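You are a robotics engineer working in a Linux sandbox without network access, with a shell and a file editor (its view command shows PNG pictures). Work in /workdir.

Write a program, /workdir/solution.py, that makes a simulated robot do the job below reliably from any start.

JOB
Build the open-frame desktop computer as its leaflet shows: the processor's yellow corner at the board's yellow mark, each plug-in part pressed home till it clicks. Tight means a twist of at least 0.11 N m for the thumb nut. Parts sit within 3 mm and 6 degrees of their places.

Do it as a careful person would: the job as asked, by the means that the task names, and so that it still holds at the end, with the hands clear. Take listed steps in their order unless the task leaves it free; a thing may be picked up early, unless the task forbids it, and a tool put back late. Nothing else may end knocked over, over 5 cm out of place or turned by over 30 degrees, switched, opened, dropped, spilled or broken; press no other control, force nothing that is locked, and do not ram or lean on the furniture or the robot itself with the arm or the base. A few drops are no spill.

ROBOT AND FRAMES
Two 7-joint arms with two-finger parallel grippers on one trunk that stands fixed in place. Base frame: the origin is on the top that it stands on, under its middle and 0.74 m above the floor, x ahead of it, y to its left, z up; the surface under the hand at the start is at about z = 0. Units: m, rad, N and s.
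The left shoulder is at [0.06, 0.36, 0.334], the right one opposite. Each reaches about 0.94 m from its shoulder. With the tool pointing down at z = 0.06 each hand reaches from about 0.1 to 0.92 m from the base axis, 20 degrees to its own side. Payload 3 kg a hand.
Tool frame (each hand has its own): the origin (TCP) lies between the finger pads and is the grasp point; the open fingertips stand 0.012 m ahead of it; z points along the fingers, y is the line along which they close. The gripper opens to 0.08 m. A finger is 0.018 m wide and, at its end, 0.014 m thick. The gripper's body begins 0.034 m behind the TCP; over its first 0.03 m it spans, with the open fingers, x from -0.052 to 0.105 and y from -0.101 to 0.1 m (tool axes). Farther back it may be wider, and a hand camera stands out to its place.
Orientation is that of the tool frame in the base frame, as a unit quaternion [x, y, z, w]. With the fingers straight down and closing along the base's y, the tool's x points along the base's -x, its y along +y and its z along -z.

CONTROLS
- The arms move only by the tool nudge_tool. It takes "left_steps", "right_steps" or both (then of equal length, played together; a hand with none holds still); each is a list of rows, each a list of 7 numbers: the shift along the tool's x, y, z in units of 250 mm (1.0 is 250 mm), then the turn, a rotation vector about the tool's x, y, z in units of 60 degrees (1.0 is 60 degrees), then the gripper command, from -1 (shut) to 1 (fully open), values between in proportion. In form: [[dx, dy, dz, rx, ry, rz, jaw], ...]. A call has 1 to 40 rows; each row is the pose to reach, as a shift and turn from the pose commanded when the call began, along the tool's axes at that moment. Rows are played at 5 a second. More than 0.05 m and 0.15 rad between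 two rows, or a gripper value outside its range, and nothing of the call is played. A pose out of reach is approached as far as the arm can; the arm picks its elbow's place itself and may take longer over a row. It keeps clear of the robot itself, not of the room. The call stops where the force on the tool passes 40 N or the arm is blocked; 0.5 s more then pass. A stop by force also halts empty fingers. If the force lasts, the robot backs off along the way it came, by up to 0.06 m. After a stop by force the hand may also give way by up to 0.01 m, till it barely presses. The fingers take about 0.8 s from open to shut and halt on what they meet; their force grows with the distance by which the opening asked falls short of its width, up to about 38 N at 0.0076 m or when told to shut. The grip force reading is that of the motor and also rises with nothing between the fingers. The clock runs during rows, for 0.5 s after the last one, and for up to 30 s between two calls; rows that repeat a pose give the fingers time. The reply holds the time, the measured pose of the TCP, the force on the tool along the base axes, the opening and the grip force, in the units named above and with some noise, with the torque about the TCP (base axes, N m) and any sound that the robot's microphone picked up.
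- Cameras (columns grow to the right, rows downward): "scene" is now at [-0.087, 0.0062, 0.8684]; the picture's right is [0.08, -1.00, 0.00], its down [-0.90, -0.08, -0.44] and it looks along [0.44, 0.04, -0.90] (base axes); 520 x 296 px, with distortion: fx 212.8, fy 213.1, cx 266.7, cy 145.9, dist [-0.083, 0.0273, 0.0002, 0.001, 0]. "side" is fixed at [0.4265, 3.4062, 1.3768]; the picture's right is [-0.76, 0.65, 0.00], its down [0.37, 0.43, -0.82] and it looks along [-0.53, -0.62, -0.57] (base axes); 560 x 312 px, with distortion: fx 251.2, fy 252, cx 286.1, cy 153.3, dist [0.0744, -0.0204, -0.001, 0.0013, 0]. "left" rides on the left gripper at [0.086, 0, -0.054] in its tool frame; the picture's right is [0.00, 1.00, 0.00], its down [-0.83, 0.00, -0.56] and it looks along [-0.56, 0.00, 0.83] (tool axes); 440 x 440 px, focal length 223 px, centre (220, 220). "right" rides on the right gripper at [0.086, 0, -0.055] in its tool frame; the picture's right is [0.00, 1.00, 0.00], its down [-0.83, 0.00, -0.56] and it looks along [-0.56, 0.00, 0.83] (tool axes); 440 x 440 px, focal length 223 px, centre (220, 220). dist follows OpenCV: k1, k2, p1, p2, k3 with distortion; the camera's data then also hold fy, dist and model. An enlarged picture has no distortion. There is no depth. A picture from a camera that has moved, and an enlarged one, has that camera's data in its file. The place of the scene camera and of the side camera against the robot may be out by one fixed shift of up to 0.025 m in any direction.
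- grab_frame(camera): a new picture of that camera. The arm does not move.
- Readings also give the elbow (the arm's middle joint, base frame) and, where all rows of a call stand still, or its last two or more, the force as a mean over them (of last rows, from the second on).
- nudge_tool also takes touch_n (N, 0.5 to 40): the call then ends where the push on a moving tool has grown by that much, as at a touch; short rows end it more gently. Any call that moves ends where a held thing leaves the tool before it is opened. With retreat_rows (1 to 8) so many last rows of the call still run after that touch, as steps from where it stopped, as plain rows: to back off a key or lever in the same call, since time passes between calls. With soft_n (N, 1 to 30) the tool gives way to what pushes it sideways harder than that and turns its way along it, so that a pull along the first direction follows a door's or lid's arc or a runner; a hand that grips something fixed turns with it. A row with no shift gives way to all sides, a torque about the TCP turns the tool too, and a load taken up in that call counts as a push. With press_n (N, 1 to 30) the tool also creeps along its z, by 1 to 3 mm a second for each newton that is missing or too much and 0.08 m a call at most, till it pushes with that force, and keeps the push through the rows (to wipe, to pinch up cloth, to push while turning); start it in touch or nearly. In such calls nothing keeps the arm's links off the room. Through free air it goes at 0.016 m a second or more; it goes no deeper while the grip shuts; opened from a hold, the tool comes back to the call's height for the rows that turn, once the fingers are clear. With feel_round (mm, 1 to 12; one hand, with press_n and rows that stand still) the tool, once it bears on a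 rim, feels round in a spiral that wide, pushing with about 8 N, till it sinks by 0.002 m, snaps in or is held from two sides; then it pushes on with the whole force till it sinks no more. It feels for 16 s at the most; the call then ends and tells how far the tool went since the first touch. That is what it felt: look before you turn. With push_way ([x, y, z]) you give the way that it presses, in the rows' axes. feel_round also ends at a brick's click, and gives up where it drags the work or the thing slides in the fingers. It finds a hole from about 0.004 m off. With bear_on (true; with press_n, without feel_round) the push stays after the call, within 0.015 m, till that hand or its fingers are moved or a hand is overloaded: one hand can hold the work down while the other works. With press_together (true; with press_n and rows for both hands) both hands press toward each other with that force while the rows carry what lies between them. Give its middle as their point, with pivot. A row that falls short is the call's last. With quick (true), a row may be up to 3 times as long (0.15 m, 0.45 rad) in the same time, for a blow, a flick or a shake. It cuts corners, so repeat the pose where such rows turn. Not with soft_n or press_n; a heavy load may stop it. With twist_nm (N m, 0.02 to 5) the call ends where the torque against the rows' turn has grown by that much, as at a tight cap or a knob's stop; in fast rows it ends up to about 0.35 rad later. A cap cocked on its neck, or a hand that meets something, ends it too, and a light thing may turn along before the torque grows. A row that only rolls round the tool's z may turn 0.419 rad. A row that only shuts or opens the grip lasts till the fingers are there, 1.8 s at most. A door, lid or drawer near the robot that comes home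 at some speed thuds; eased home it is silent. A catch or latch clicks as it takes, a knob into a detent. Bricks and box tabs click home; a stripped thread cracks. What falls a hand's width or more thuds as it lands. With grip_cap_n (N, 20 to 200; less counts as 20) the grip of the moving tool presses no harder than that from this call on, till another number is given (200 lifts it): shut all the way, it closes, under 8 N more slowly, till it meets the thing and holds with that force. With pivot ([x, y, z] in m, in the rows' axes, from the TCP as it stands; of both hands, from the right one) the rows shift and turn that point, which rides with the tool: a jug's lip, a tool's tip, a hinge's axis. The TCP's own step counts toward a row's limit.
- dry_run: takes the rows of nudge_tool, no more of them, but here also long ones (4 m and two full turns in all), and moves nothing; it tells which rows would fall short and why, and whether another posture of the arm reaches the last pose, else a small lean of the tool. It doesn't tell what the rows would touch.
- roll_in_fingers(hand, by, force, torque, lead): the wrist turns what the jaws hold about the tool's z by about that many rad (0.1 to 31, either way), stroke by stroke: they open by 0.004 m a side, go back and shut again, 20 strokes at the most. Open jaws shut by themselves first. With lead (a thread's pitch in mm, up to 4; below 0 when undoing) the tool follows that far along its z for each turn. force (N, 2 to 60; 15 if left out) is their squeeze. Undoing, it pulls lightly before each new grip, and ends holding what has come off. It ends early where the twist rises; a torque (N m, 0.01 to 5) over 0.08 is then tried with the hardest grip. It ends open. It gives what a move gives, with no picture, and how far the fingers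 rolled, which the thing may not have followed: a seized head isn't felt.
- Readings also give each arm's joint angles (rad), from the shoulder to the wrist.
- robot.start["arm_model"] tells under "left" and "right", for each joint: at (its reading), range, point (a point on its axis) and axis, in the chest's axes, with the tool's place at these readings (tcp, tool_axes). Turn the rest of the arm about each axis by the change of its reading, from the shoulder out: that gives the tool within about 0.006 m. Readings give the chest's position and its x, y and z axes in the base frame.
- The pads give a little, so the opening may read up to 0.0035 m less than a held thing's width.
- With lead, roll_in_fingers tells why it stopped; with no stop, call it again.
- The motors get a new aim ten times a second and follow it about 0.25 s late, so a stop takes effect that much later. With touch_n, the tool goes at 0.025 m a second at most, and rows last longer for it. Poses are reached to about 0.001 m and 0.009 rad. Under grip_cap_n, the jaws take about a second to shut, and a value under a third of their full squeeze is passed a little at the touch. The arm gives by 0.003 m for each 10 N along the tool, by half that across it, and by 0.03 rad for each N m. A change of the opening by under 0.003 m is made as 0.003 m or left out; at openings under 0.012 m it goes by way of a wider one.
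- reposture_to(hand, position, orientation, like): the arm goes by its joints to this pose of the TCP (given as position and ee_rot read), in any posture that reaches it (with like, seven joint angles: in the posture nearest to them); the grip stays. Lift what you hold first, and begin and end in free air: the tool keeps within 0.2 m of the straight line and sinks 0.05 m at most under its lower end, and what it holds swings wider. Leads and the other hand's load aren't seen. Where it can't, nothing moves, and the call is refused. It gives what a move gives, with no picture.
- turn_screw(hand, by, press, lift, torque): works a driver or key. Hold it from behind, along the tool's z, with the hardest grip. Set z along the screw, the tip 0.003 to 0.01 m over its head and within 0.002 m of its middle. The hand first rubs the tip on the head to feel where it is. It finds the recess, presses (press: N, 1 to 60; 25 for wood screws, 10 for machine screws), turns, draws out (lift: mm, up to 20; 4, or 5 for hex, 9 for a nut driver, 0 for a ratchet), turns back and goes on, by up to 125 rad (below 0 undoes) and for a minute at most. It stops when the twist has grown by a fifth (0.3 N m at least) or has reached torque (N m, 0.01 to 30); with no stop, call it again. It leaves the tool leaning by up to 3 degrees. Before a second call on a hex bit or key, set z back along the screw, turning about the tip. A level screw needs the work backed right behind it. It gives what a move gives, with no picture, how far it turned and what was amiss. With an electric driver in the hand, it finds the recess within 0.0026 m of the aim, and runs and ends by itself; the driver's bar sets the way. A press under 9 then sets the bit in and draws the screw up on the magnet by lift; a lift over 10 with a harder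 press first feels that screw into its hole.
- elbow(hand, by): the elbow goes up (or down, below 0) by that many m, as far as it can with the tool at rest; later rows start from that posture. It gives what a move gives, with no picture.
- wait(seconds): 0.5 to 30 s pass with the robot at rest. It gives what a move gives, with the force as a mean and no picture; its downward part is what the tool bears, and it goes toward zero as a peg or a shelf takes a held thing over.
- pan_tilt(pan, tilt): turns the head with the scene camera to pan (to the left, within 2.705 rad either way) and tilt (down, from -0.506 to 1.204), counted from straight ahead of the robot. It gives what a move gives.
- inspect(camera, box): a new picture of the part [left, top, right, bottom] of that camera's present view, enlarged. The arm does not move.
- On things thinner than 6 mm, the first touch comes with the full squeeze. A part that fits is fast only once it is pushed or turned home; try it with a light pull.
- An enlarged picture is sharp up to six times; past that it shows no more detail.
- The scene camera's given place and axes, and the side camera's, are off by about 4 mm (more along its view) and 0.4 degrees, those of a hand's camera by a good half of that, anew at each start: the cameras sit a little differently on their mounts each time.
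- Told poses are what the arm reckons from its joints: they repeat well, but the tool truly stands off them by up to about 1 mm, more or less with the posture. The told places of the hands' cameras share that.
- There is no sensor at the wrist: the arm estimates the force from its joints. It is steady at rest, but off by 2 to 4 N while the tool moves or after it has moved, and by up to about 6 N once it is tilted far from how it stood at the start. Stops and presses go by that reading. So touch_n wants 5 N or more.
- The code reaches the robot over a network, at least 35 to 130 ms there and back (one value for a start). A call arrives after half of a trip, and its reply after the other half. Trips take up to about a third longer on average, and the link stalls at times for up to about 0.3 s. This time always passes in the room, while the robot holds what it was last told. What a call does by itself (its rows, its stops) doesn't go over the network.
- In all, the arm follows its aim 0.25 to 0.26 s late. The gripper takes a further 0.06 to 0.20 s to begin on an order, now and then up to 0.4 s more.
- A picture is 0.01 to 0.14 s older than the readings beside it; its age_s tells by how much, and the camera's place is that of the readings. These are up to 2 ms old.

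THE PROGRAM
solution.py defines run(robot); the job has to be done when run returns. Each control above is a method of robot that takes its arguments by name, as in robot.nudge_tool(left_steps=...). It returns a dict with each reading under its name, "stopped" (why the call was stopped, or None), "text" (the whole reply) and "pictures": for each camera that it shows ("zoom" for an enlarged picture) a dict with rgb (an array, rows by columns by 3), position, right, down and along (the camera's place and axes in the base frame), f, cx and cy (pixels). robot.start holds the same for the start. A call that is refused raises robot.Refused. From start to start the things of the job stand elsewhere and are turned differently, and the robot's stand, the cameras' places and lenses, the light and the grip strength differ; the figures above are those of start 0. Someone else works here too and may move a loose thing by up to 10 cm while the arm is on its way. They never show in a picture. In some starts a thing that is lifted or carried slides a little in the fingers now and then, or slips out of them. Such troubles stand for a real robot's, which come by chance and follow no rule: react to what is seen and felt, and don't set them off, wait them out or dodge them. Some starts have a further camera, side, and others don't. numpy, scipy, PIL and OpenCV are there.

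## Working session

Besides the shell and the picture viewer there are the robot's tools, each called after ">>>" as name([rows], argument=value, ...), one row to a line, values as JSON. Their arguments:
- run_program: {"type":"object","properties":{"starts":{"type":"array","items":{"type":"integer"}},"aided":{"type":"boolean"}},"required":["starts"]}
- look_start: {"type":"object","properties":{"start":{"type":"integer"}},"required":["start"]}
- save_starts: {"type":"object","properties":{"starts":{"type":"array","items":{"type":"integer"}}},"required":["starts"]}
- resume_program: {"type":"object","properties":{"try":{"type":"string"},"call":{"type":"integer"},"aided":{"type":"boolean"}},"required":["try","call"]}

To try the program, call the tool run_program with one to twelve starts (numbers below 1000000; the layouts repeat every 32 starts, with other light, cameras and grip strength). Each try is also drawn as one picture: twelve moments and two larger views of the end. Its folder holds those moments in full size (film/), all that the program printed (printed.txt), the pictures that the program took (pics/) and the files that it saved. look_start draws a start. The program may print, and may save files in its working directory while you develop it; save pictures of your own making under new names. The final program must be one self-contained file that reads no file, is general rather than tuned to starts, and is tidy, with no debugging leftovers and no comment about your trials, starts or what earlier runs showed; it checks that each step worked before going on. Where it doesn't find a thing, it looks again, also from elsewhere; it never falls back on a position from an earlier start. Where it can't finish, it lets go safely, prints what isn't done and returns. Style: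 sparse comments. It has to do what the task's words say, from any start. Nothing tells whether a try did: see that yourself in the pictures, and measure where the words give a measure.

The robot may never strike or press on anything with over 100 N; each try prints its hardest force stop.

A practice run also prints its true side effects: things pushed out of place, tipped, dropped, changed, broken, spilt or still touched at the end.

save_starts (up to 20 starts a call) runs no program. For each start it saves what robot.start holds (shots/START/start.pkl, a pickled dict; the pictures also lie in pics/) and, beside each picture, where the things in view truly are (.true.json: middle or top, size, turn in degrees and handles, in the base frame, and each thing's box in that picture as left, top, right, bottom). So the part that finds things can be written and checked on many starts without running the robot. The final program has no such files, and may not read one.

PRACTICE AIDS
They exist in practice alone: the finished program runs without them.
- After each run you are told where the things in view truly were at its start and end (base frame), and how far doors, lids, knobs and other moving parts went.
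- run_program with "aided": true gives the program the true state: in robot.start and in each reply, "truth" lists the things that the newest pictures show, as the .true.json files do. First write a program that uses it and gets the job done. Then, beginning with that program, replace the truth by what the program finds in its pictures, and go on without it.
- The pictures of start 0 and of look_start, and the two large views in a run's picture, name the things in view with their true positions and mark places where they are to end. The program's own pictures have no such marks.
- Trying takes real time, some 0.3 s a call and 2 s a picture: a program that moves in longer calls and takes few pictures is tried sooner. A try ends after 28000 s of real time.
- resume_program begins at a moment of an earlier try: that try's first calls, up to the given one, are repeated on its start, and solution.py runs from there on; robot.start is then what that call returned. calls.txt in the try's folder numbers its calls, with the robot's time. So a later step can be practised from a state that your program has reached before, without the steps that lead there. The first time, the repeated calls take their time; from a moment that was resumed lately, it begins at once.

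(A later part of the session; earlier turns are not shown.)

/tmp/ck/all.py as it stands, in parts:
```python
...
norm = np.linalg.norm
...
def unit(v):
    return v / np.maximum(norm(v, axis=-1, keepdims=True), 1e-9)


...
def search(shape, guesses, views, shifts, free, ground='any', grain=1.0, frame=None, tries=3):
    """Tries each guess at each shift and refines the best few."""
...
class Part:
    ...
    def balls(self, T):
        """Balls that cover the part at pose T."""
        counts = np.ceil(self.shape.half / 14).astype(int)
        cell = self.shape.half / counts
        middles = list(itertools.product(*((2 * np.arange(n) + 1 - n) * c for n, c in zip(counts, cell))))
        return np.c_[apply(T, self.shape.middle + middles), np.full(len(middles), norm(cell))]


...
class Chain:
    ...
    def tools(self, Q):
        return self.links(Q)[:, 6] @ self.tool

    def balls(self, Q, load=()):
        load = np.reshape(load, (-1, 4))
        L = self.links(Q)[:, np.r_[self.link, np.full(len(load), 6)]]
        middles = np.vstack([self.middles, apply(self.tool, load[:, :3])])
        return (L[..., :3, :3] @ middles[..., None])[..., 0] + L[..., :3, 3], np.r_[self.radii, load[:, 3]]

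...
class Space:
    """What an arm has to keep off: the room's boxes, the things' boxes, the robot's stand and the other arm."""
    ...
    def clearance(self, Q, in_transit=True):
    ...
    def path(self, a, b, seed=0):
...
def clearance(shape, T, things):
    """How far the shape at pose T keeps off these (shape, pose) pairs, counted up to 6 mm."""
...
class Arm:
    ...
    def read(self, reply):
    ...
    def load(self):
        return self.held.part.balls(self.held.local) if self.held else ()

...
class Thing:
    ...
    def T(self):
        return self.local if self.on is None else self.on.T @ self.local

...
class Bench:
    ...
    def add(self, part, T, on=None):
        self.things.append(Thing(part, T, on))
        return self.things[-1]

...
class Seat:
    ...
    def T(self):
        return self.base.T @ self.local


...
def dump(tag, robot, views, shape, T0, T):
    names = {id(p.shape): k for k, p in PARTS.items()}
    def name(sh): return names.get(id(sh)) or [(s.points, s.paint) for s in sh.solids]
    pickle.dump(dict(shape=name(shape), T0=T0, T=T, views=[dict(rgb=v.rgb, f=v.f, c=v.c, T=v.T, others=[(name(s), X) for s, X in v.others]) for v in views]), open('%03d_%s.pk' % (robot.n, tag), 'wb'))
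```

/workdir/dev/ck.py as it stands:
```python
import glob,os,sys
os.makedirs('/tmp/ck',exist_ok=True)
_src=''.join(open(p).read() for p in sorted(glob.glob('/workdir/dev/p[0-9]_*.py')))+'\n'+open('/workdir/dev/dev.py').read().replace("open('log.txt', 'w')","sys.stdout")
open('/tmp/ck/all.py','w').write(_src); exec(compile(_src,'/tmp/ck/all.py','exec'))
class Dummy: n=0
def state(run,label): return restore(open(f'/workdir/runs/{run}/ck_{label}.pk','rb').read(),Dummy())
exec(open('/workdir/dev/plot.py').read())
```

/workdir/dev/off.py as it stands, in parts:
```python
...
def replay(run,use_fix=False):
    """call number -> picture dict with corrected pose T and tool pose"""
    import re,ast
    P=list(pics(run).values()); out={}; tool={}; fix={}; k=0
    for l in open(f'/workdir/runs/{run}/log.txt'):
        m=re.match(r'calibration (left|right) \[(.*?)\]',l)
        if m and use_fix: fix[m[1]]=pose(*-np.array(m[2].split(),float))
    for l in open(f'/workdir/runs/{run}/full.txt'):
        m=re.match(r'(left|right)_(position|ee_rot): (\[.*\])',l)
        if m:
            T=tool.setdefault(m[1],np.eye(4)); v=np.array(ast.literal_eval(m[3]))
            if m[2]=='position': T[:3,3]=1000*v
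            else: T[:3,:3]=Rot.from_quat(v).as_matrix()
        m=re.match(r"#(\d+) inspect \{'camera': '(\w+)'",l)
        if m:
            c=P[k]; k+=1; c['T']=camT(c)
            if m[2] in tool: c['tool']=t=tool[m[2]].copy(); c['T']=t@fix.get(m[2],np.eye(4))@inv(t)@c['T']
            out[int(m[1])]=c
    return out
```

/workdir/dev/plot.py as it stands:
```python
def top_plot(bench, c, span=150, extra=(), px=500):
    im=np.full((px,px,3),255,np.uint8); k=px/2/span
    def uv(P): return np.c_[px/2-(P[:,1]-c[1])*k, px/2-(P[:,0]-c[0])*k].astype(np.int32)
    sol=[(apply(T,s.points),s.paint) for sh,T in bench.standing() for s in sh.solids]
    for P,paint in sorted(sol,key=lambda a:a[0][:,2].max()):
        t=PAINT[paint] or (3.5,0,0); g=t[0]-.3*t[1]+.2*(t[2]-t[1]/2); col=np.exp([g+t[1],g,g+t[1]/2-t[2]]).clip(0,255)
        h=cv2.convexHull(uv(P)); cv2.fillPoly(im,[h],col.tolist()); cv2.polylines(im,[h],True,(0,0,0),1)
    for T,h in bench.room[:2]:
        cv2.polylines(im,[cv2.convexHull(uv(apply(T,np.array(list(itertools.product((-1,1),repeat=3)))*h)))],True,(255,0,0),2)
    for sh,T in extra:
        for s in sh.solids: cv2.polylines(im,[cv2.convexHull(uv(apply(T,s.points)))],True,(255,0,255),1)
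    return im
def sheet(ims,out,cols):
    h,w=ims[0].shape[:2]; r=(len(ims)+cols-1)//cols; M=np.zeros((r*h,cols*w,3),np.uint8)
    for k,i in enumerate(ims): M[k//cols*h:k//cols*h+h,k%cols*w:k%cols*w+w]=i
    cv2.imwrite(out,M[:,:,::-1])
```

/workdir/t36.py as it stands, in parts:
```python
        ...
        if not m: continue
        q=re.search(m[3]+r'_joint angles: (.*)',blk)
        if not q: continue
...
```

```bash
cd /workdir && cat dev/p3_arm.py && cat dev/dev.py
```

```text
# ---------------------------------------------------------------- arm postures and paths

MOUNT = pose(86.0, 0, -54.5) @ pose(ry=-34.1) @ pose(rz=90)
SHOULDERS = np.array([(60.0, 360.0), (60.0, -360.0)])
WRIST_BEND = 0.3  # rad; with a straighter wrist the robot may refuse to stop
HAND_BALLS = np.array([(0, y, -68, 38) for y in (-68, -23, 23, 68)] + [(82, 0, -66, 33), (45, 0, -88, 22), (-38, 0, -63, 26)]
                      + [(0, y, -9, 21) for y in (-48, -16, 16, 48)], float)


def hand_down(x, y, z, yaw=0.0, lean=0.0):
    """Fingers down, the camera toward the robot at yaw 0; a lean of 34 has the camera look straight down."""
    return pose(x, y, z, rz=yaw) @ pose(ry=180 + lean)


def beads(a, b, radius):
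    n = int(norm(np.subtract(b, a)) / radius) + 2
    return np.c_[np.linspace(a, b, n), np.full(n, radius)]


STAND = np.vstack([beads((5, 0, 120), (-160, 0, 830), 22), beads((-80, 0, 100), (42, 0, 100), 35),
                   [(0, 0, 30, 54), (-120, 0, 890, 75)]]
                  + [np.r_[beads((x, y, 110), (x, y, 260), 78), beads((x - 5, y, 35), (x - 80, y, 35), 80)]
                     for x, y in SHOULDERS])


class Chain:
    """One arm's kinematics, with balls that cover its links."""

    def __init__(self, model, chest):
        self.at, self.limits = np.array(model['at']), np.array(model['range'])
        self.points = P = apply(chest, 1000 * np.array(model['point']))
        self.axes = A = unit(np.array(model['axis']))
        tool = pose(*(1000 * np.array(model['tcp'])))
        tool[:3, :3] = Rotation.from_matrix(np.array(model['tool_axes']).T).as_matrix()
        self.tool = chest @ tool
        self.K = np.array([np.cross(np.eye(3), a) for a in A])
        fore = A[4] * np.sign(A[4] @ (P[4] - P[3]))
        balls = [(0, P[0] + s * A[1], 62) for s in (-55, 55)]
        balls += [(2, P[0] + t * (P[2] - P[0]), 60) for t in (0.3, 0.55, 0.8)]
        balls += [(2, P[3] + s * A[3], 62) for s in (-55, 55)]
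        balls += [(4, P[4] - d * fore, 60) for d in (320, 250, 190)]
        balls += [(4, P[4] - d * fore + s * A[5], r) for d, r in ((125, 42), (62, 46), (0, 52)) for s in (-55, 55)]
        balls += [(6, apply(self.tool, (0, 0, -d)), 48) for d in (250, 187, 125)]
        balls += [(6, apply(self.tool, b[:3]), b[3]) for b in HAND_BALLS]
        self.link, self.middles, self.radii = (np.array(column) for column in zip(*balls))

    def links(self, Q):
        d = (np.atleast_2d(Q) - self.at)[..., None, None]
        L = np.tile(np.eye(4), (len(d), 7, 1, 1))
        L[..., :3, :3] += np.sin(d) * self.K + (1 - np.cos(d)) * (self.K @ self.K)
        L[..., :3, 3] = self.points - (L[..., :3, :3] @ self.points[..., None])[..., 0]
        for i in range(1, 7):
            L[:, i] = L[:, i - 1] @ L[:, i]
        return L

    def tools(self, Q):
        return self.links(Q)[:, 6] @ self.tool

    def balls(self, Q, load=()):
        load = np.reshape(load, (-1, 4))
        L = self.links(Q)[:, np.r_[self.link, np.full(len(load), 6)]]
        middles = np.vstack([self.middles, apply(self.tool, load[:, :3])])
        return (L[..., :3, :3] @ middles[..., None])[..., 0] + L[..., :3, 3], np.r_[self.radii, load[:, 3]]

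    def solve(self, T, Q, swing=None, rounds=45):
        """Joint angles for T from each seed in Q; `swing` asks for the elbow that far out of the upright plane."""
        Q = np.array(Q, float)
        swing = np.full(len(Q), np.nan) if swing is None else swing
        side = unit(np.cross((0, 0, 1), T[:3, 3] - 200 * T[:3, 2] - self.points[0]))
        for i in range(rounds + 1):
            L = self.links(Q)
            F = L[:, 6] @ self.tool
            a = (L[..., :3, :3] @ self.axes[..., None])[..., 0]
            p = (L[..., :3, :3] @ self.points[..., None])[..., 0] + L[..., :3, 3]
            error = np.c_[(T[:3, 3] - F[:, :3, 3]) / 300,
                          Rotation.from_matrix(T[:3, :3] @ F[:, :3, :3].transpose(0, 2, 1)).as_rotvec()]
            if i == rounds:
                return Q, norm(error, axis=1) < 1.5e-3
            asked = np.isfinite(swing) * (0.4 if i < rounds - 10 else 0.0)
            row = (np.cross(a, p[:, 3:4] - p) @ side) * (np.arange(7) < 3) / 300 * asked[:, None]
            J = np.concatenate([np.cross(a, F[:, None, :3, 3] - p) / 300, a, row[..., None]], 2)
            error = np.c_[error, asked * (np.nan_to_num(swing) - (p[:, 3] - self.points[0]) @ side) / 300]
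            for _ in range(2):
                step = np.linalg.solve(J @ J.transpose(0, 2, 1) + 2e-4 * np.eye(7), J @ error[..., None])[..., 0]
                stuck = ((Q <= self.limits[:, 0] + 0.03) & (step < 0)) | ((Q >= self.limits[:, 1] - 0.03) & (step > 0))
                if not stuck.any():
                    break
                J = J * ~stuck[..., None]
            step *= np.minimum(1, 0.4 / (norm(step, axis=1, keepdims=True) + 1e-9))
            Q = np.clip(Q + step, self.limits[:, 0] + 0.03, self.limits[:, 1] - 0.03)

    def postures(self, T, near, spare=0):
        way = T[:3, 3] - 200 * T[:3, 2] - self.points[0]
        heading = np.arctan2(way[1], way[0]) * self.axes[0, 2]
        seeds = [(s, heading, 0.25, 0, 2.3, 0, 0.9, roll) for s in (0, -90, 90, -190, 190) for roll in (-2.6, -0.8, 1.0)]
        loose = np.vstack([near, np.random.default_rng(spare).uniform(*self.limits.T, (spare, 7))])
        seeds = np.vstack([seeds, np.c_[np.full(len(loose), np.nan), loose]])
        Q, solved = self.solve(T, seeds[:, 1:], seeds[:, 0])
        return Q[solved]

    def strain(self, Q):
        margin = np.minimum(Q - self.limits[:, 0], self.limits[:, 1] - Q)
        wanted = np.array([0.3, 0.3, 0.3, 0.14, 0.3, 0.3, 0.3])
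        elbow = self.balls(Q)[0][:, 5:7, 2].mean(1)
        return (3 * (np.maximum(0, 1 - margin / wanted) ** 2).sum(1) + 0.35 * np.abs(Q[:, [2, 4]]).sum(1)
                + np.maximum(0, 560 - elbow) / 200 + 3 * np.maximum(0, 1 - np.abs(Q[:, 5]) / WRIST_BEND))


def box_distance(P, T, half):
    d = np.abs(apply(inv(T), P)) - half
    return norm(np.maximum(d, 0), axis=-1) + np.minimum(d.max(-1), 0)


def ball_distance(P, balls):
    square = (P * P).sum(-1)[..., None] + (balls[:, :3] ** 2).sum(1) - 2 * P @ balls[:, :3].T
    return (np.sqrt(np.maximum(square, 0)) - balls[:, 3]).min(-1)


class Space:
    """What an arm has to keep off: the room's boxes, the things' boxes, the robot's stand and the other arm."""

    def __init__(self, chain, room, things, other, load=()):
        self.chain, self.room, self.things, self.load = chain, room, things, load
        self.balls = np.vstack([STAND, np.reshape(other, (-1, 4))])

    def clearance(self, Q, in_transit=True):
        B, r = self.chain.balls(Q, self.load)
        P, r = B[:, 2:], r[2:]
        hand = len(self.chain.radii) - len(HAND_BALLS) - 2
        own = ball_distance(P[:, 5:], self.balls) - r[5:] - 20 * (np.arange(5, len(r)) < hand + 7)
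        far = ball_distance(P[:, :5], self.balls[np.abs(self.balls[:, 1] - self.chain.points[0, 1]) > 1]) - r[:5]
        upper = norm(P[:, hand - 3:, None] - B[:, None, :5], axis=-1).min(2) - 60 - r[hand - 3:]
        wrist = norm(P[:, 8:hand, None] - B[:, None, :3], axis=-1).min(2) - 90 - r[8:hand]
        free = np.min([box_distance(P, *b) for b in self.room], 0) - r
        low = np.min([P[..., 2]] + [box_distance(P, *b) for b in self.things], 0) - r
        if not in_transit:
            own, free, low = own[:, :hand - 5], free[:, :hand + 7], low[:, :hand]
        return np.hstack([own, far, upper, wrist, free, low]).min(1)

    def passable(self, a, b, margin):
        return self.clearance(np.linspace(a, b, int(np.abs(b - a).max() / 0.03) + 2)).min() > margin

    def path(self, a, b, seed=0):
        margin = min(18.0, self.clearance(np.array([a, b])).min() - 2.0)
        if self.passable(a, b, margin):
            return [a, b]
        rng = np.random.default_rng(seed)
        trees = [[(a, None)], [(b, None)]]
        for k in range(900):
            middle = a + rng.uniform() * (b - a)
            aim = np.clip(middle + rng.normal(size=7) * min(1.2, 0.15 + k / 150), *(self.chain.limits.T + [[0.1], [-0.1]]))
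            tips = []
            for tree in (trees if k % 2 else trees[::-1]):
                node = min(tree, key=lambda n: norm(n[0] - aim))
                line = np.linspace(node[0], aim, int(np.abs(aim - node[0]).max() / 0.03) + 2)
                blocked = np.flatnonzero(self.clearance(line) <= margin)
                if len(blocked):
                    if blocked[0] < 6:
                        break
                    aim = line[blocked[0] - 3]
                if abs(aim[5]) < WRIST_BEND:
                    break
                tree.append((aim, node))
                tips.append((tree[-1], not len(blocked)))
            if len(tips) == 2 and tips[1][1]:
                halves = [[], []]
                for half, (node, _) in zip(halves, tips if k % 2 else tips[::-1]):
                    while node:
                        half.append(node[0])
                        node = node[1]
                return self.shortened(halves[0][::-1] + halves[1][1:], margin)
        return None

    def shortened(self, path, margin):
        for _ in range(2):
            points = [q for a, b in zip(path, path[1:]) for q in np.linspace(a, b, 4)[:-1]
                      if abs(q[5]) > WRIST_BEND or (q == a).all()] + [path[-1]]
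            path, i = [points[0]], 0
            while i < len(points) - 1:
                i = next((j for j in range(len(points) - 1, i + 1, -1) if self.passable(points[i], points[j], margin)), i + 1)
                path.append(points[i])
            path = path[::-1]
        return path


import pickle, time, traceback, json, base64, warnings
warnings.filterwarnings('ignore', 'Gimbal')
np.set_printoptions(suppress=True, precision=2, linewidth=200)
LOG = open('log.txt', 'w')
PARTS = {k: v for k, v in globals().items() if isinstance(v, Part)}
def log(*a):
    print(*[round(float(x), 2) if isinstance(x, (float, np.floating)) else ','.join('%.1f' % v for v in x) if isinstance(x, np.ndarray) and x.ndim == 1 else x for x in a], file=LOG, flush=True)
def show(T):
    return np.r_[T[:3, 3], Rotation.from_matrix(T[:3, :3]).as_euler('xyz', degrees=True)]
class Spy:
    def __init__(s, robot):
        s.r = robot; s.start = robot.start; s.Refused = robot.Refused; s.n = 0; s.full = open('full.txt', 'w'); s.t = 0; s.t0 = time.time()
    def __getattr__(s, name):
        def f(**kw):
            s.n += 1
            brief = {k: (np.round(v[-1], 3).tolist(), len(v)) if k.endswith('_steps') else v for k, v in kw.items()}
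            try: r = getattr(s.r, name)(**kw)
            except s.Refused as e:
                log('#%d' % s.n, name, 'REFUSED', e); print('#%d' % s.n, name, brief, 'REFUSED', e, file=s.full, flush=True); raise
            print('#%d' % s.n, name, brief, '\n' + r['text'], file=s.full, flush=True)
            s.t = r.get('t', s.t)
            if name == 'inspect' or name == 'wait' and 'heard' not in r['text'] and not r['stopped']: pass
            else:
                extra = [l for l in r['text'].split('\n') if l and not l.startswith(('t:', 'left_', 'right_', 'chest', 'head pan', 'left joints allow', 'right joints allow', 'stops so far'))]
                side = kw.get('hand') or ('left' if 'left_steps' in kw else 'right')
                opts = {k: v for k, v in kw.items() if not k.endswith('_steps') and k not in ('hand', 'position', 'orientation', 'like')}
                if (extra or set(opts) - {'touch_n', 'pan', 'tilt'} or r['stopped']) and side + '_position' in r:
                    log('#%d' % s.n, name, opts, 'z %.1f F' % (1000 * r[side + '_position'][2]), np.array(r[side + '_contact_force']), 'Mz', r[side + '_moment'][2], 'w %.1f' % (1000 * r[side + '_grip_width']), ' | '.join(extra).replace('the force on the tool changed by as much as was asked', 'TOUCH').replace("; the commanded pose now lies on the row's line, as far along as the tool got", ' (on line)'))
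            return r
        return f
def checkpoint(job, label, *_):
    import io, sys, types
    def plain(o, memo):
        if isinstance(o, Spy): return ('@', 'robot')
        if isinstance(o, Part): return ('@', [k for k, v in PARTS.items() if v is o][0])
        if type(o).__name__ in ('Thing', 'Arm', 'Bench', 'Job', 'Chain', 'Seat', 'Grip'):
            if id(o) not in memo:
                memo[id(o)] = None; memo[id(o)] = (type(o).__name__, {k: plain(v, memo) for k, v in o.__dict__.items()})
            return ('#', id(o))
        if isinstance(o, list): return [plain(x, memo) for x in o]
        if isinstance(o, tuple): return ('()', [plain(x, memo) for x in o])
        if isinstance(o, dict): return ('{}', [(plain(k, memo), plain(v, memo)) for k, v in o.items()])
        if isinstance(o, View): return None
        return o
    memo = {}; root = plain(job, memo)
    pickle.dump((job.robot.n, root, memo), open('ck_%s.pk' % label, 'wb'))
    log('== checkpoint', label, 'call', job.robot.n, 't', job.robot.t, 'real %.0f' % (time.time() - job.robot.t0))
def restore(data, robot):
    n, root, memo = pickle.loads(data); made = {k: object.__new__(globals()[c]) for k, (c, _) in memo.items()}
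    def back(o):
        if isinstance(o, list): return [back(x) for x in o]
        if isinstance(o, tuple):
            t, v = o
            return (robot if v == 'robot' else PARTS[v]) if t == '@' else made[v] if t == '#' else tuple(back(x) for x in v) if t == '()' else {back(a): back(b) for a, b in v}
        return o
    for k, (c, d) in memo.items(): made[k].__dict__.update({a: back(b) for a, b in d.items()})
    robot.n = n
    for o in made.values():
        for a, v in dict(Bench=dict(refused=[], barren=[], sweeps=1), Job=dict(doubts=[], missing=None, moves=0), Thing=dict(doubtful=False, origin=np.eye(4)), Arm=dict(attitude=hand_down(0, 0, 0))).get(type(o).__name__, {}).items(): o.__dict__.setdefault(a, v)
    return back(root)
def dump(tag, robot, views, shape, T0, T):
    names = {id(p.shape): k for k, p in PARTS.items()}
    def name(sh): return names.get(id(sh)) or [(s.points, s.paint) for s in sh.solids]
    pickle.dump(dict(shape=name(shape), T0=T0, T=T, views=[dict(rgb=v.rgb, f=v.f, c=v.c, T=v.T, others=[(name(s), X) for s, X in v.others]) for v in views]), open('%03d_%s.pk' % (robot.n, tag), 'wb'))
```

```bash
cd /workdir && cat > fl.py <<'EOF'
"""fl.py RUN a b: calls a..b of full.txt with joints"""
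import sys,re
t=open(f'runs/{sys.argv[1]}/full.txt').read(); a,b=int(sys.argv[2]),int(sys.argv[3])
for blk in re.split(r'(?m)^(?=#\d+ )',t):
    m=re.match(r'#(\d+) (\w+) (.*)',blk)
    if not m or not a<=int(m[1])<=b or m[2] in('inspect',): continue
    side='left' if "'left" in m[3] else 'right' if "'right" in m[3] else None
    h=re.sub(r'(\d\.\d\d)\d+',r'\1',m[3])
    h=re.sub(r"'orientation': \[.*?\]",'',h).replace("'hand': ",'').replace("'position': ",'p')
    g=lambda k:(re.search(r'(?m)^'+k+r': (.*)',blk) or [0,''])[1]
    print('#'+m[1],m[2][:5],h[:210],*( [g(side+'_position'),g(side+'_joint angles'),g(side+'_contact_force')] if side else []))
EOF
python3 fl.py 038_start1 150 185; grep -c REFUSED runs/038_*/log.txt
```

```text
#151 repos {'left', p[0.50, 0.19, 0.24], 'like': [1.93, 0.16, -1.19, 2.67, 1.25, -0.47, -0.21], }  [0.5023, 0.1955, 0.2412] [1.883, 0.147, -1.136, 2.665, 1.276, -0.492, -0.248] [-3.0, -0.2, -0.9]
#152 repos {'left', p[0.39, -0.11, 0.12], 'like': [1.26, 0.37, -0.28, 2.26, 0.29, 0.31, 0.79], } REFUSED it found no way there; nothing moved   
#153 repos {'left', p[0.33, -0.13, 0.09], 'like': [1.06, 0.43, -0.00, 2.14, 0.00, 0.56, 1.09], } REFUSED it found no way there; nothing moved   
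#154 repos {'left', p[0.50, 0.19, 0.28], 'like': [2.50, 0.09, -1.75, 2.55, 1.61, -0.50, -0.64], }  [0.5022, 0.196, 0.2802] [2.379, 0.23, -1.644, 2.543, 1.726, -0.382, -0.71] [-1.8, 2.6, -0.5]
#155 repos {'left', p[0.41, -0.11, 0.13], 'like': [1.41, 0.38, -0.44, 2.24, 0.46, 0.31, 0.61], } REFUSED it found no way there; nothing moved   
#156 repos {'left', p[0.33, -0.13, 0.09], 'like': [1.06, 0.43, -0.00, 2.14, 0.00, 0.56, 1.09], } REFUSED it found no way there; nothing moved   
#157 repos {'left', p[0.50, 0.19, 0.36], 'like': [2.83, 0.22, -2.19, 2.28, 2.32, -0.50, -1.47], }  [0.5026, 0.1958, 0.3604] [2.754, 0.243, -2.129, 2.279, 2.365, -0.492, -1.517] [-1.9, 0.4, -0.5]
#158 repos {'left', p[0.53, -0.06, 0.30], 'like': [1.90, 0.33, -1.06, 2.21, 1.18, 0.03, -0.20], } REFUSED it found no way there; nothing moved   
#159 repos {'left', p[0.33, -0.13, 0.09], 'like': [1.06, 0.43, -0.00, 2.14, 0.00, 0.56, 1.09], } REFUSED it found no way there; nothing moved   
#160 repos {'left', p[0.52, -0.07, 0.31], 'like': [1.91, 0.35, -1.06, 2.17, 1.18, 0.04, -0.37], } REFUSED it found no way there; nothing moved   
#161 repos {'left', p[0.33, -0.15, 0.09], 'like': [1.08, 0.47, -0.00, 2.07, 0.00, 0.58, 0.77], } REFUSED it found no way there; nothing moved   
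#162 repos {'left', p[0.50, 0.19, 0.40], 'like': [2.70, 0.30, -2.18, 2.15, 2.67, -0.54, -1.88], }  [0.5025, 0.1958, 0.4006] [2.717, 0.297, -2.192, 2.154, 2.665, -0.55, -1.876] [-2.6, 1.7, -0.4]
#163 repos {'left', p[0.56, 0.12, 0.42], 'like': [2.39, 0.33, -1.75, 2.13, 2.13, -0.32, -1.34], }  [0.563, 0.1215, 0.4272] [2.412, 0.318, -1.763, 2.155, 2.066, -0.33, -1.283] [-3.6, 0.5, 0.5]
#164 repos {'left', p[0.44, -0.15, 0.18], 'like': [1.46, 0.43, -0.51, 2.09, 0.62, 0.32, 0.15], } REFUSED it found no way there; nothing moved   
#165 repos {'left', p[0.33, -0.15, 0.09], 'like': [1.08, 0.47, -0.00, 2.07, 0.00, 0.58, 0.77], } REFUSED it found no way there; nothing moved   
#166 repos {'left', p[0.56, 0.12, 0.50], 'like': [2.70, 0.17, -2.05, 1.89, 2.32, -0.54, -1.72], }  [0.5639, 0.1216, 0.5071] [2.649, 0.187, -2.021, 1.892, 2.361, -0.534, -1.759] [-4.3, 0.9, 0.3]
#167 repos {'left', p[0.54, -0.13, 0.41], 'like': [1.86, 0.33, -1.01, 1.98, 1.18, 0.02, -0.49], } REFUSED it found no way there; nothing moved   
#168 repos {'left', p[0.33, -0.15, 0.09], 'like': [1.08, 0.47, -0.00, 2.07, 0.00, 0.58, 0.77], } REFUSED it found no way there; nothing moved   
#169 repos {'left', p[0.63, 0.16, 0.46], 'like': [2.08, 0.19, -1.54, 2.04, 1.81, -0.32, -1.29], }  [0.6345, 0.1633, 0.4628] [2.094, 0.171, -1.548, 2.059, 1.754, -0.347, -1.255] [-4.4, 1.1, 0.5]
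#170 repos {'left', p[0.64, 0.20, 0.24], 'like': [1.03, 0.21, -0.67, 2.33, 0.78, 0.06, -0.43], } REFUSED it found no way there; nothing moved   
#171 repos {'left', p[0.49, 0.25, 0.08], 'like': [0.22, 0.22, 0.00, 2.55, 0.00, 0.35, 0.22], } REFUSED it found no way there; nothing moved   
#172 repos {'left', p[0.63, 0.16, 0.50], 'like': [2.19, -0.03, -1.55, 1.91, 1.83, -0.54, -1.51], }  [0.6343, 0.1625, 0.502] [2.14, -0.07, -1.485, 1.927, 1.787, -0.565, -1.485] [-3.4, -0.1, 1.4]
#173 repos {'left', p[0.66, 0.16, 0.47], 'like': [1.62, 0.00, -1.08, 2.09, 1.31, -0.31, -1.02], } REFUSED it found no way there; nothing moved   
#174 repos {'left', p[0.49, 0.25, 0.08], 'like': [0.22, 0.22, 0.00, 2.55, 0.00, 0.35, 0.22], } REFUSED it found no way there; nothing moved   
#175 repos {'left', p[0.66, 0.16, 0.47], 'like': [1.62, 0.00, -1.08, 2.09, 1.31, -0.31, -1.02], } REFUSED it found no way there; nothing moved   
#176 repos {'left', p[0.49, 0.25, 0.08], 'like': [0.22, 0.22, 0.00, 2.55, 0.00, 0.35, 0.22], } REFUSED it found no way there; nothing moved   
#177 repos {'left', p[0.66, 0.18, 0.46], 'like': [1.60, -0.00, -1.08, 2.11, 1.31, -0.32, -1.05], } REFUSED it found no way there; nothing moved   
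#178 repos {'left', p[0.47, 0.29, 0.08], 'like': [0.14, 0.17, 0.00, 2.64, 0.00, 0.32, 0.14], } REFUSED it found no way there; nothing moved   
#179 repos {'left', p[0.63, 0.16, 0.54], 'like': [1.84, 0.06, -1.31, 1.70, 2.29, -0.52, -1.96], }  [0.6349, 0.1635, 0.5431] [1.723, 0.045, -1.178, 1.702, 2.274, -0.539, -1.957] [-5.2, 0.6, 0.9]
#180 repos {'left', p[0.68, 0.21, 0.48], 'like': [1.30, 0.07, -0.86, 1.95, 1.66, -0.30, -1.39], }  [0.6885, 0.2166, 0.4822] [1.255, 0.07, -0.812, 1.972, 1.607, -0.318, -1.339] [-3.4, 0.0, 2.1]
#181 repos {'left', p[0.47, 0.29, 0.08], 'like': [0.14, 0.17, 0.00, 2.64, 0.00, 0.32, 0.14], } REFUSED it found no way there; nothing moved   
#182 repos {'left', p[0.68, 0.21, 0.56], 'like': [0.77, 0.11, -0.44, 1.49, 2.64, -0.47, -2.47], }  [0.6887, 0.2168, 0.5625] [0.777, 0.113, -0.442, 1.492, 2.63, -0.475, -2.459] [-3.8, 1.5, 1.6]
#183 repos {'left', p[0.72, 0.28, 0.50], 'like': [0.64, 0.12, -0.35, 1.72, 2.10, -0.31, -1.93], }  [0.7205, 0.282, 0.5038] [0.668, 0.126, -0.374, 1.724, 2.103, -0.316, -1.941] [-4.6, 0.7, 1.5]
#184 repos {'left', p[0.68, 0.28, 0.27], 'like': [0.35, 0.15, -0.14, 2.26, 0.87, 0.05, -0.72], } REFUSED it found no way there; nothing moved   
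#185 repos {'left', p[0.47, 0.29, 0.08], 'like': [0.14, 0.17, 0.00, 2.64, 0.00, 0.32, 0.14], } REFUSED it found no way there; nothing moved   
runs/038_start1/log.txt:221
runs/038_start11/log.txt:6
runs/038_start13/log.txt:9
runs/038_start3/log.txt:0
runs/038_start6/log.txt:5
runs/038_start7/log.txt:6
runs/038_start8/log.txt:88
runs/038_start9/log.txt:20
```

```bash
cd /workdir && python3 fl.py 038_start1 131 150 | cut -c1-230; cat > t45.py <<'EOF'
import re,glob,ast,numpy as np,pickle
rows=[]
for f in sorted(glob.glob('runs/03[2-8]_*/full.txt')):
    q={}; P={}
    for blk in re.split(r'(?m)^(?=#\d+ )',open(f).read()):
        m=re.match(r'#(\d+) (\w+) (\{.*\})( REFUSED)?',blk)
        if not m: continue
        old=dict(q); oldP=dict(P)
        for s in('left','right'):
            g=re.search(r'(?m)^'+s+r'_joint angles: (.*)',blk)
            if g: q[s]=np.array(ast.literal_eval(g[1])); P[s]=np.array(ast.literal_eval(re.search(r'(?m)^'+s+r'_position: (.*)',blk)[1]))
        if m[2]=='reposture_to':
            kw=ast.literal_eval(m[3]); s=kw['hand']
            if s in old: rows.append((f,int(m[1]),s,old[s],np.array(kw['like']),q[s],bool(m[4]),oldP[s],np.array(kw['position']),blk[:600] if m[4] else ''))
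pickle.dump(rows,open('/tmp/rep.pk','wb'))
a=np.array([r[3] for r in rows]); b=np.array([r[4] for r in rows]); c=np.array([r[5] for r in rows]); ref=np.array([r[6] for r in rows])
print(len(rows),ref.sum())
for sa in(1,-1):
  for sb in(1,-1):
    m=(a[:,5]*sa>0)&(b[:,5]*sb>0); print(sa,sb,m.sum(),'refused',ref[m].sum(),'ended in other branch',((c[m,5]*sb<0)&~ref[m]).sum(),'far from like',((np.abs(c-b).max(1)>0.4)&m&~ref).sum())
np.set_printoptions(precision=2,suppress=True,linewidth=200)
m=(a[:,5]*b[:,5]<0)&~ref
for i in np.flatnonzero(m)[:14]: print(rows[i][0][5:-9],rows[i][1],a[i],b[i],c[i])
EOF
python3 t45.py
```

```text
#131 repos {'left', p[0.42, 0.01, 0.08], 'like': [0.72, 0.31, 0.02, 2.39, -0.02, 0.43, 0.80], }  [0.4262, 0.0184, 0.0872] [0.723, 0.318, 0.024, 2.391, -0.024, 0.435, 0.808] [0.2, 0.2, -1.0]
#132 nudge {'left_steps': ([0.0, 0.0, 0.0, 0.0, 0.0, 0.0, 0.25], 1)}  [0.426, 0.0182, 0.087] [0.724, 0.319, 0.024, 2.391, -0.024, 0.435, 0.81] [0.1, 0.2, -0.9]
#133 repos {'left', p[0.55, 0.18, 0.10], 'like': [1.14, 0.42, -0.73, 2.33, 0.29, 0.47, 0.58], }  [0.5513, 0.1857, 0.1051] [1.115, 0.415, -0.707, 2.339, 0.271, 0.473, 0.597] [-2.3, 1.3, -0.2]
#134 repos {'left', p[0.44, 0.33, 0.11], 'like': [1.69, 0.60, -1.39, 2.62, 0.59, 0.69, 0.48], }  [0.4495, 0.3366, 0.1166] [1.691, 0.595, -1.4, 2.632, 0.581, 0.686, 0.506] [1.5, 0.1, -1.8]
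#135 repos {'left', p[0.37, 0.36, 0.18], 'like': [2.23, 0.79, -2.06, 2.91, 0.90, 0.91, 0.39], }  [0.3707, 0.3649, 0.1842] [2.215, 0.827, -2.042, 2.911, 0.939, 0.949, 0.375] [-0.6, 3.2, -0.7]
#136 wait {'seconds': 0.5} 
#138 wait {'seconds': 0.5} 
#140 repos {'left', p[0.34, 0.31, 0.18], 'like': [2.44, 0.96, -2.04, 2.97, 1.00, 1.04, 0.51], }  [0.3412, 0.3143, 0.1837] [2.428, 0.995, -2.025, 2.978, 1.031, 1.07, 0.503] [-0.5, 1.9, -0.2]
#141 repos {'left', p[0.34, 0.31, 0.04], 'like': [1.79, 0.61, -1.19, 2.87, 1.55, 0.56, 0.17], }  [0.3416, 0.3141, 0.044] [1.801, 0.63, -1.196, 2.875, 1.548, 0.581, 0.182] [-0.1, 1.1, 1.0]
#142 wait {'seconds': 0.5} 
#144 nudge {'left_steps': ([0.0, 0.0, 0.0, 0.0, 0.0, 0.0, -0.3], 1)}  [0.3415, 0.3142, 0.0439] [1.803, 0.628, -1.194, 2.875, 1.566, 0.574, 0.171] [-0.8, 1.0, 1.1]
#145 nudge {'left_steps': ([0.0, 0.00, 0.11, 0.00, 0.00, -0.0, -0.3], 8), 'touch_n': 7}  [0.3402, 0.3144, 0.0161] [1.679, 0.716, -1.035, 2.822, 1.716, 0.602, 0.075] [-1.2, 1.1, 0.4]
#146 nudge {'left_steps': ([0.0, -0.0, -0.00, 0.0, 0.0, 0.0, -0.3], 1)}  [0.3402, 0.3143, 0.0162] [1.681, 0.714, -1.035, 2.824, 1.716, 0.602, 0.075] [-1.2, 1.1, 0.3]
#147 nudge {'left_steps': ([0.0, 0.0, 0.0, 0.0, 0.0, 0.0, -1.0], 1)}  [0.3402, 0.3143, 0.0162] [1.679, 0.716, -1.035, 2.822, 1.716, 0.602, 0.075] [-1.2, 1.0, 0.3]
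#148 nudge {'left_steps': ([0.0, -0.0, -0.12, 0.0, 0.0, 0.0, -1.0], 2), 'touch_n': 25}  [0.3406, 0.3146, 0.0463] [1.81, 0.609, -1.204, 2.882, 1.548, 0.56, 0.18] [0.0, 1.0, -0.3]
#149 wait {'seconds': 0.5} 
10991 541
1 1 10128 refused 157 ended in other branch 2 far from like 19
1 -1 88 refused 15 ended in other branch 2 far from like 2
-1 1 254 refused 189 ended in other branch 0 far from like 1
-1 -1 521 refused 180 ended in other branch 0 far from like 4
033_start0 570 [-0.31  0.07 -0.05  2.99  0.07  0.07 -0.6 ] [-0.34  0.18  0.    2.97  0.13 -0.   -0.65] [-0.35  0.17  0.01  2.97  0.11 -0.   -0.63]
033_start0 691 [ 1.18  0.12 -0.16  2.66  0.06  0.37  1.78] [ 0.08 -0.05 -0.1   2.4  -0.25 -0.04  1.68] [ 0.09 -0.05 -0.12  2.4  -0.25 -0.04  1.69]
033_start0 692 [ 0.09 -0.05 -0.12  2.4  -0.25 -0.04  1.69] [-0.23  0.58  0.    2.03 -0.    0.54  0.29] [-0.23  0.57  0.    2.03 -0.01  0.53  0.29]
033_start0 1464 [ 0.82  0.34 -0.22  2.25 -0.39  0.09  0.61] [ 0.7   0.34 -0.37  2.33 -0.33 -0.03  0.55] [ 0.67  0.34 -0.34  2.33 -0.38 -0.02  0.59]
033_start0 1467 [ 0.67  0.34 -0.35  2.33 -0.38 -0.02  0.6 ] [ 0.55  0.27 -0.2   2.44 -0.4   0.05  0.47] [ 0.55  0.27 -0.2   2.44 -0.38  0.04  0.45]
033_start0 1468 [ 0.55  0.27 -0.2   2.44 -0.38  0.04  0.45] [ 0.55  0.44 -0.21  2.35 -0.38 -0.03  0.47] [ 0.54  0.43 -0.2   2.35 -0.37 -0.03  0.46]
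033_start0 1472 [ 0.53  0.41 -0.19  2.36 -0.37 -0.01  0.45] [ 0.56  0.41 -0.16  2.3  -0.35  0.09  0.53] [ 0.56  0.41 -0.17  2.3  -0.32  0.09  0.51]
033_start0 1486 [ 0.82  0.33 -0.24  2.27 -0.4   0.04  0.63] [ 0.69  0.35 -0.36  2.33 -0.35 -0.03  0.58] [ 0.67  0.35 -0.35  2.33 -0.38 -0.03  0.6 ]
033_start0 1494 [ 1.12  0.61 -0.76  2.42 -0.36 -0.33  0.68] [ 0.96  0.5  -0.44  2.24 -0.24  0.15  0.6 ] [ 0.96  0.5  -0.45  2.24 -0.24  0.14  0.6 ]
033_start0 1580 [ 0.89  0.36 -0.27  2.25 -0.38  0.02  0.65] [ 0.78  0.38 -0.4   2.31 -0.32 -0.03  0.59] [ 0.77  0.38 -0.4   2.31 -0.36 -0.04  0.64]
033_start0 1584 [ 0.77  0.39 -0.4   2.31 -0.36 -0.04  0.64] [ 0.64  0.41 -0.16  2.16 -0.23  0.2   0.61] [ 0.66  0.41 -0.18  2.16 -0.22  0.2   0.61]
033_start0 1596 [ 0.64  0.34 -0.31  2.22 -0.64  0.13  0.99] [ 0.97  0.37 -0.67  2.35 -0.96 -0.06  1.36] [ 0.97  0.37 -0.66  2.35 -0.94 -0.06  1.34]
033_start0 1600 [ 0.92  0.51 -0.64  2.27 -0.9  -0.13  1.34] [ 0.86  0.43 -0.32  2.13 -0.62  0.29  1.08] [ 0.86  0.43 -0.32  2.13 -0.62  0.29  1.08]
033_start1 150 [ 1.46  0.31 -0.48  2.68 -0.35  0.01  1.35] [ 1.45  0.34 -0.48  2.68 -0.35 -0.01  1.35] [ 1.45  0.34 -0.47  2.68 -0.35 -0.01  1.34]
```

```bash
cd /workdir && cat > t46.py <<'EOF'
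import sys; sys.path.insert(0,'/workdir/dev')
exec(open('/workdir/dev/ck.py').read())
import re,ast
rows=[]
for f in sorted(glob.glob('runs/03[3-8]_*/full.txt')):
    run=f.split('/')[1]
    if not os.path.exists(f'runs/{run}/ck_survey.pk'): continue
    try: job=state(run,'survey')
    except Exception as e: continue
    ch={a.side:a.chain for a in job.bench.arms}; q={}; w={}; F={}; seen=set()
    for blk in re.split(r'(?m)^(?=#\d+ )',open(f).read()):
        m=re.match(r'#(\d+) (\w+) (\{.*\})( REFUSED)?(.*)',blk)
        if not m: continue
        old=dict(q)
        for s in('left','right'):
            g=re.search(r'(?m)^'+s+r'_joint angles: (.*)',blk)
            if g: q[s]=np.array(ast.literal_eval(g[1])); w[s]=float(re.search(r'(?m)^'+s+r'_grip_width: (.*)',blk)[1]); F[s]=float(re.search(r'(?m)^'+s+r'_finger_force: (.*)',blk)[1])
        if m[2]=='reposture_to':
            kw=ast.literal_eval(m[3]); s=kw['hand']
            if s not in old: continue
            a,b=old[s],np.array(kw['like']); key=(s,tuple(a.round(1)),tuple(b.round(1)))
            if key in seen: continue
            seen.add(key); L=np.linspace(a,b,25); T=ch[s].tools(L); P=T[:,:3,3]
            d=unit(P[-1]-P[0]); off=norm((P-P[0])-np.outer((P-P[0])@d,d),axis=1).max()
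            sink=min(P[0,2],P[-1,2])-P[:,2].min()
            z=T[:,:3,2]; tilt=np.degrees(np.arccos(np.clip(np.maximum(z@z[0],z@z[-1]),-1,1))).max()
            oq=old['left' if s=='right' else 'right']; B,r=ch['left' if s=='right' else 'right'].balls(oq)
            cl=Space(ch[s],job.bench.room,[],np.c_[B[0],r]).clearance(L)
            rows.append(dict(run=run,n=int(m[1]),ref=bool(m[4]),held=F[s]>15 and w[s]>0.001,a=a,b=b,off=off,sink=sink,tilt=tilt,cl=cl.min(),cl0=cl[0],cl1=cl[-1],why=m[5][:40],dq=np.abs(b-a).max()))
pickle.dump(rows,open('/tmp/rep2.pk','wb'))
print(len(rows),sum(r['ref'] for r in rows),set(r['why'] for r in rows))
EOF
python3 t46.py; cat > t47.py <<'EOF'
import pickle,numpy as np
R=pickle.load(open('/tmp/rep2.pk','rb')); g=lambda k:np.array([r[k] for r in R])
ref,held,a,b,tilt=g('ref'),g('held'),g('a'),g('b'),g('tilt')
def tab(name,x,edges,m=None):
    m=np.ones(len(R),bool) if m is None else m
    print(name,' '.join('%g:%d/%d'%(lo,ref[m&(x>=lo)&(x<hi)].sum(),(m&(x>=lo)&(x<hi)).sum()) for lo,hi in zip(edges,edges[1:])))
for h in(0,1):
    m=held==h; print('held',h)
    tab('tilt',tilt,[0,2,5,8,11,14,17,20,25,30,45,180],m)
    tab('|q6 goal|',np.abs(b[:,5]),[0,.05,.1,.15,.2,.25,.3,.4,.6,4],m)
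    tab('|q6 start|',np.abs(a[:,5]),[0,.05,.1,.15,.2,.25,.3,.4,.6,4],m)
    tab('cross',(a[:,5]*b[:,5]<0)*1,[0,1,2],m)
    tab('cl',g('cl'),[-200,-20,0,10,20,40,400],m)
    tab('sink',g('sink'),[-1,5,20,35,50,400],m)
    tab('off',g('off'),[0,20,50,100,200,900],m)
EOF
python3 t47.py
```

```text
9846 419 {' it found no way there; nothing moved', ' '}
held 0
tilt 0:62/2955 2:25/901 5:14/824 8:14/631 11:12/602 14:4/396 17:6/417 20:10/384 25:7/139 30:4/101 45:0/9
|q6 goal| 0:0/49 0.05:1/54 0.1:2/72 0.15:3/106 0.2:6/128 0.25:1/199 0.3:7/508 0.4:32/935 0.6:106/5308
|q6 start| 0:1/27 0.05:1/39 0.1:2/55 0.15:7/91 0.2:0/95 0.25:0/213 0.3:3/537 0.4:26/1022 0.6:118/5280
cross 0:147/7244 1:11/115
cl -200:16/119 -20:26/196 0:62/489 10:29/683 20:24/1735 40:1/4137
sink -1:147/7215 5:8/107 20:2/24 35:1/5 50:0/8
off 0:110/5199 20:31/1626 50:14/489 100:2/41 200:1/4
held 1
tilt 0:4/1482 2:21/362 5:21/122 8:16/82 11:37/94 14:34/77 17:21/48 20:8/47 25:9/51 30:84/116 45:6/6
|q6 goal| 0:54/71 0.05:31/44 0.1:9/38 0.15:19/77 0.2:11/96 0.25:28/145 0.3:63/505 0.4:23/979 0.6:23/532
|q6 start| 0:5/39 0.05:2/38 0.1:7/49 0.15:6/97 0.2:3/95 0.25:11/123 0.3:86/483 0.4:135/1009 0.6:6/554
cross 0:108/2303 1:153/184
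cl -200:4/17 -20:12/67 0:6/76 10:26/115 20:105/535 40:108/1677
sink -1:251/2451 5:8/31 20:2/5 35:0/0 50:0/0
off 0:51/1990 20:90/336 50:44/83 100:72/74 200:4/4
```

```bash
cd /workdir && python3 - <<'EOF'
import re
s=open('t46.py').read()
s=s.replace("rows.append(dict(","""G=T[:,2,:3]; ang=lambda u,v:np.degrees(np.arccos(np.clip(u@v,-1,1)))
            sl=unit(np.linspace(G[0],G[-1],25)); dev=np.degrees(np.arccos(np.clip((G*sl).sum(1),-1,1))).max()
            rows.append(dict(ends=ang(G[0],G[-1]),far=ang(G,G[0]).max(),dev=dev,dist=norm(P[-1]-P[0]),got=q[s],s=s,""")
open('t46.py','w').write(s)
EOF
python3 t46.py; cat > t48.py <<'EOF'
exec(open('t47.py').read().split('for h in')[0])
np.set_printoptions(precision=2,suppress=True,linewidth=220)
ends,far,dev,cl=g('ends'),g('far'),g('dev'),g('cl')
m=held&(cl>10)
for name,mm in (('level ends',m&(ends<3)),('tilted ends',m&(ends>=3))):
    print(name); tab('dev',dev,[0,1,2,3,4,5,6,7,8,9,10,12,14,17,20,25,30,45,180],mm); tab('far-ends',far-ends,[-1,1,2,3,4,5,6,7,8,9,10,12,14,17,20,25,30,45,180],mm)
print('accepted with dev>9')
for i in np.flatnonzero(m&(ends<3)&~ref&(dev>9))[:14]: r=R[i]; print(r['run'],r['n'],r['a'],r['b'],'dev %.0f dist %.0f'%(r['dev'],r['dist']),np.abs(r['got']-r['b']).max().round(2))
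print('refused with dev<7')
for i in np.flatnonzero(m&(ends<3)&ref&(dev<7))[:14]: r=R[i]; print(r['run'],r['n'],r['a'],r['b'],'dev %.0f dist %.0f'%(r['dev'],r['dist']))
EOF
python3 t48.py
```

```text
9846 419 {' it found no way there; nothing moved', ' '}
level ends
dev 0:0/1323 1:0/37 2:2/7 3:0/2 4:0/1 5:0/0 6:0/0 7:0/1 8:0/0 9:0/1 10:0/1 12:0/0 14:0/0 17:0/0 20:0/0 25:0/0 30:0/0 45:0/0
far-ends -1:1/1347 1:1/17 2:0/4 3:0/1 4:0/1 5:0/0 6:0/0 7:0/1 8:0/1 9:0/0 10:0/1 12:0/0 14:0/0 17:0/0 20:0/0 25:0/0 30:0/0 45:0/0
tilted ends
dev 0:0/276 1:0/139 2:14/87 3:15/60 4:14/63 5:34/61 6:29/47 7:8/21 8:4/18 9:2/12 10:16/34 12:21/25 14:28/39 17:21/30 20:14/16 25:4/8 30:9/12 45:4/6
far-ends -1:228/926 1:3/11 2:3/5 3:2/3 4:1/6 5:0/0 6:0/0 7:0/2 8:0/1 9:0/0 10:0/0 12:0/0 14:0/0 17:0/0 20:0/0 25:0/0 30:0/0 45:0/0
accepted with dev>9
033_start2 255 [-1.02  0.02  1.36  3.   -0.12  0.13 -2.71] [-0.37 -0.65  0.95  2.96  0.79  0.77 -3.33] dev 12 dist 99 0.01
038_start11 210 [ 0.66 -0.68  0.76  3.    0.66  0.79  0.1 ] [ 1.04  0.44 -0.    2.14  0.    0.56  1.07] dev 9 dist 305 0.0
refused with dev<7
038_start1 173 [ 2.14 -0.07 -1.49  1.93  1.79 -0.56 -1.49] [ 1.63  0.01 -1.09  2.1   1.31 -0.32 -1.03] dev 2 dist 42
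038_start1 177 [ 2.14 -0.07 -1.49  1.93  1.79 -0.56 -1.49] [ 1.61 -0.   -1.09  2.12  1.31 -0.33 -1.05] dev 2 dist 52
```

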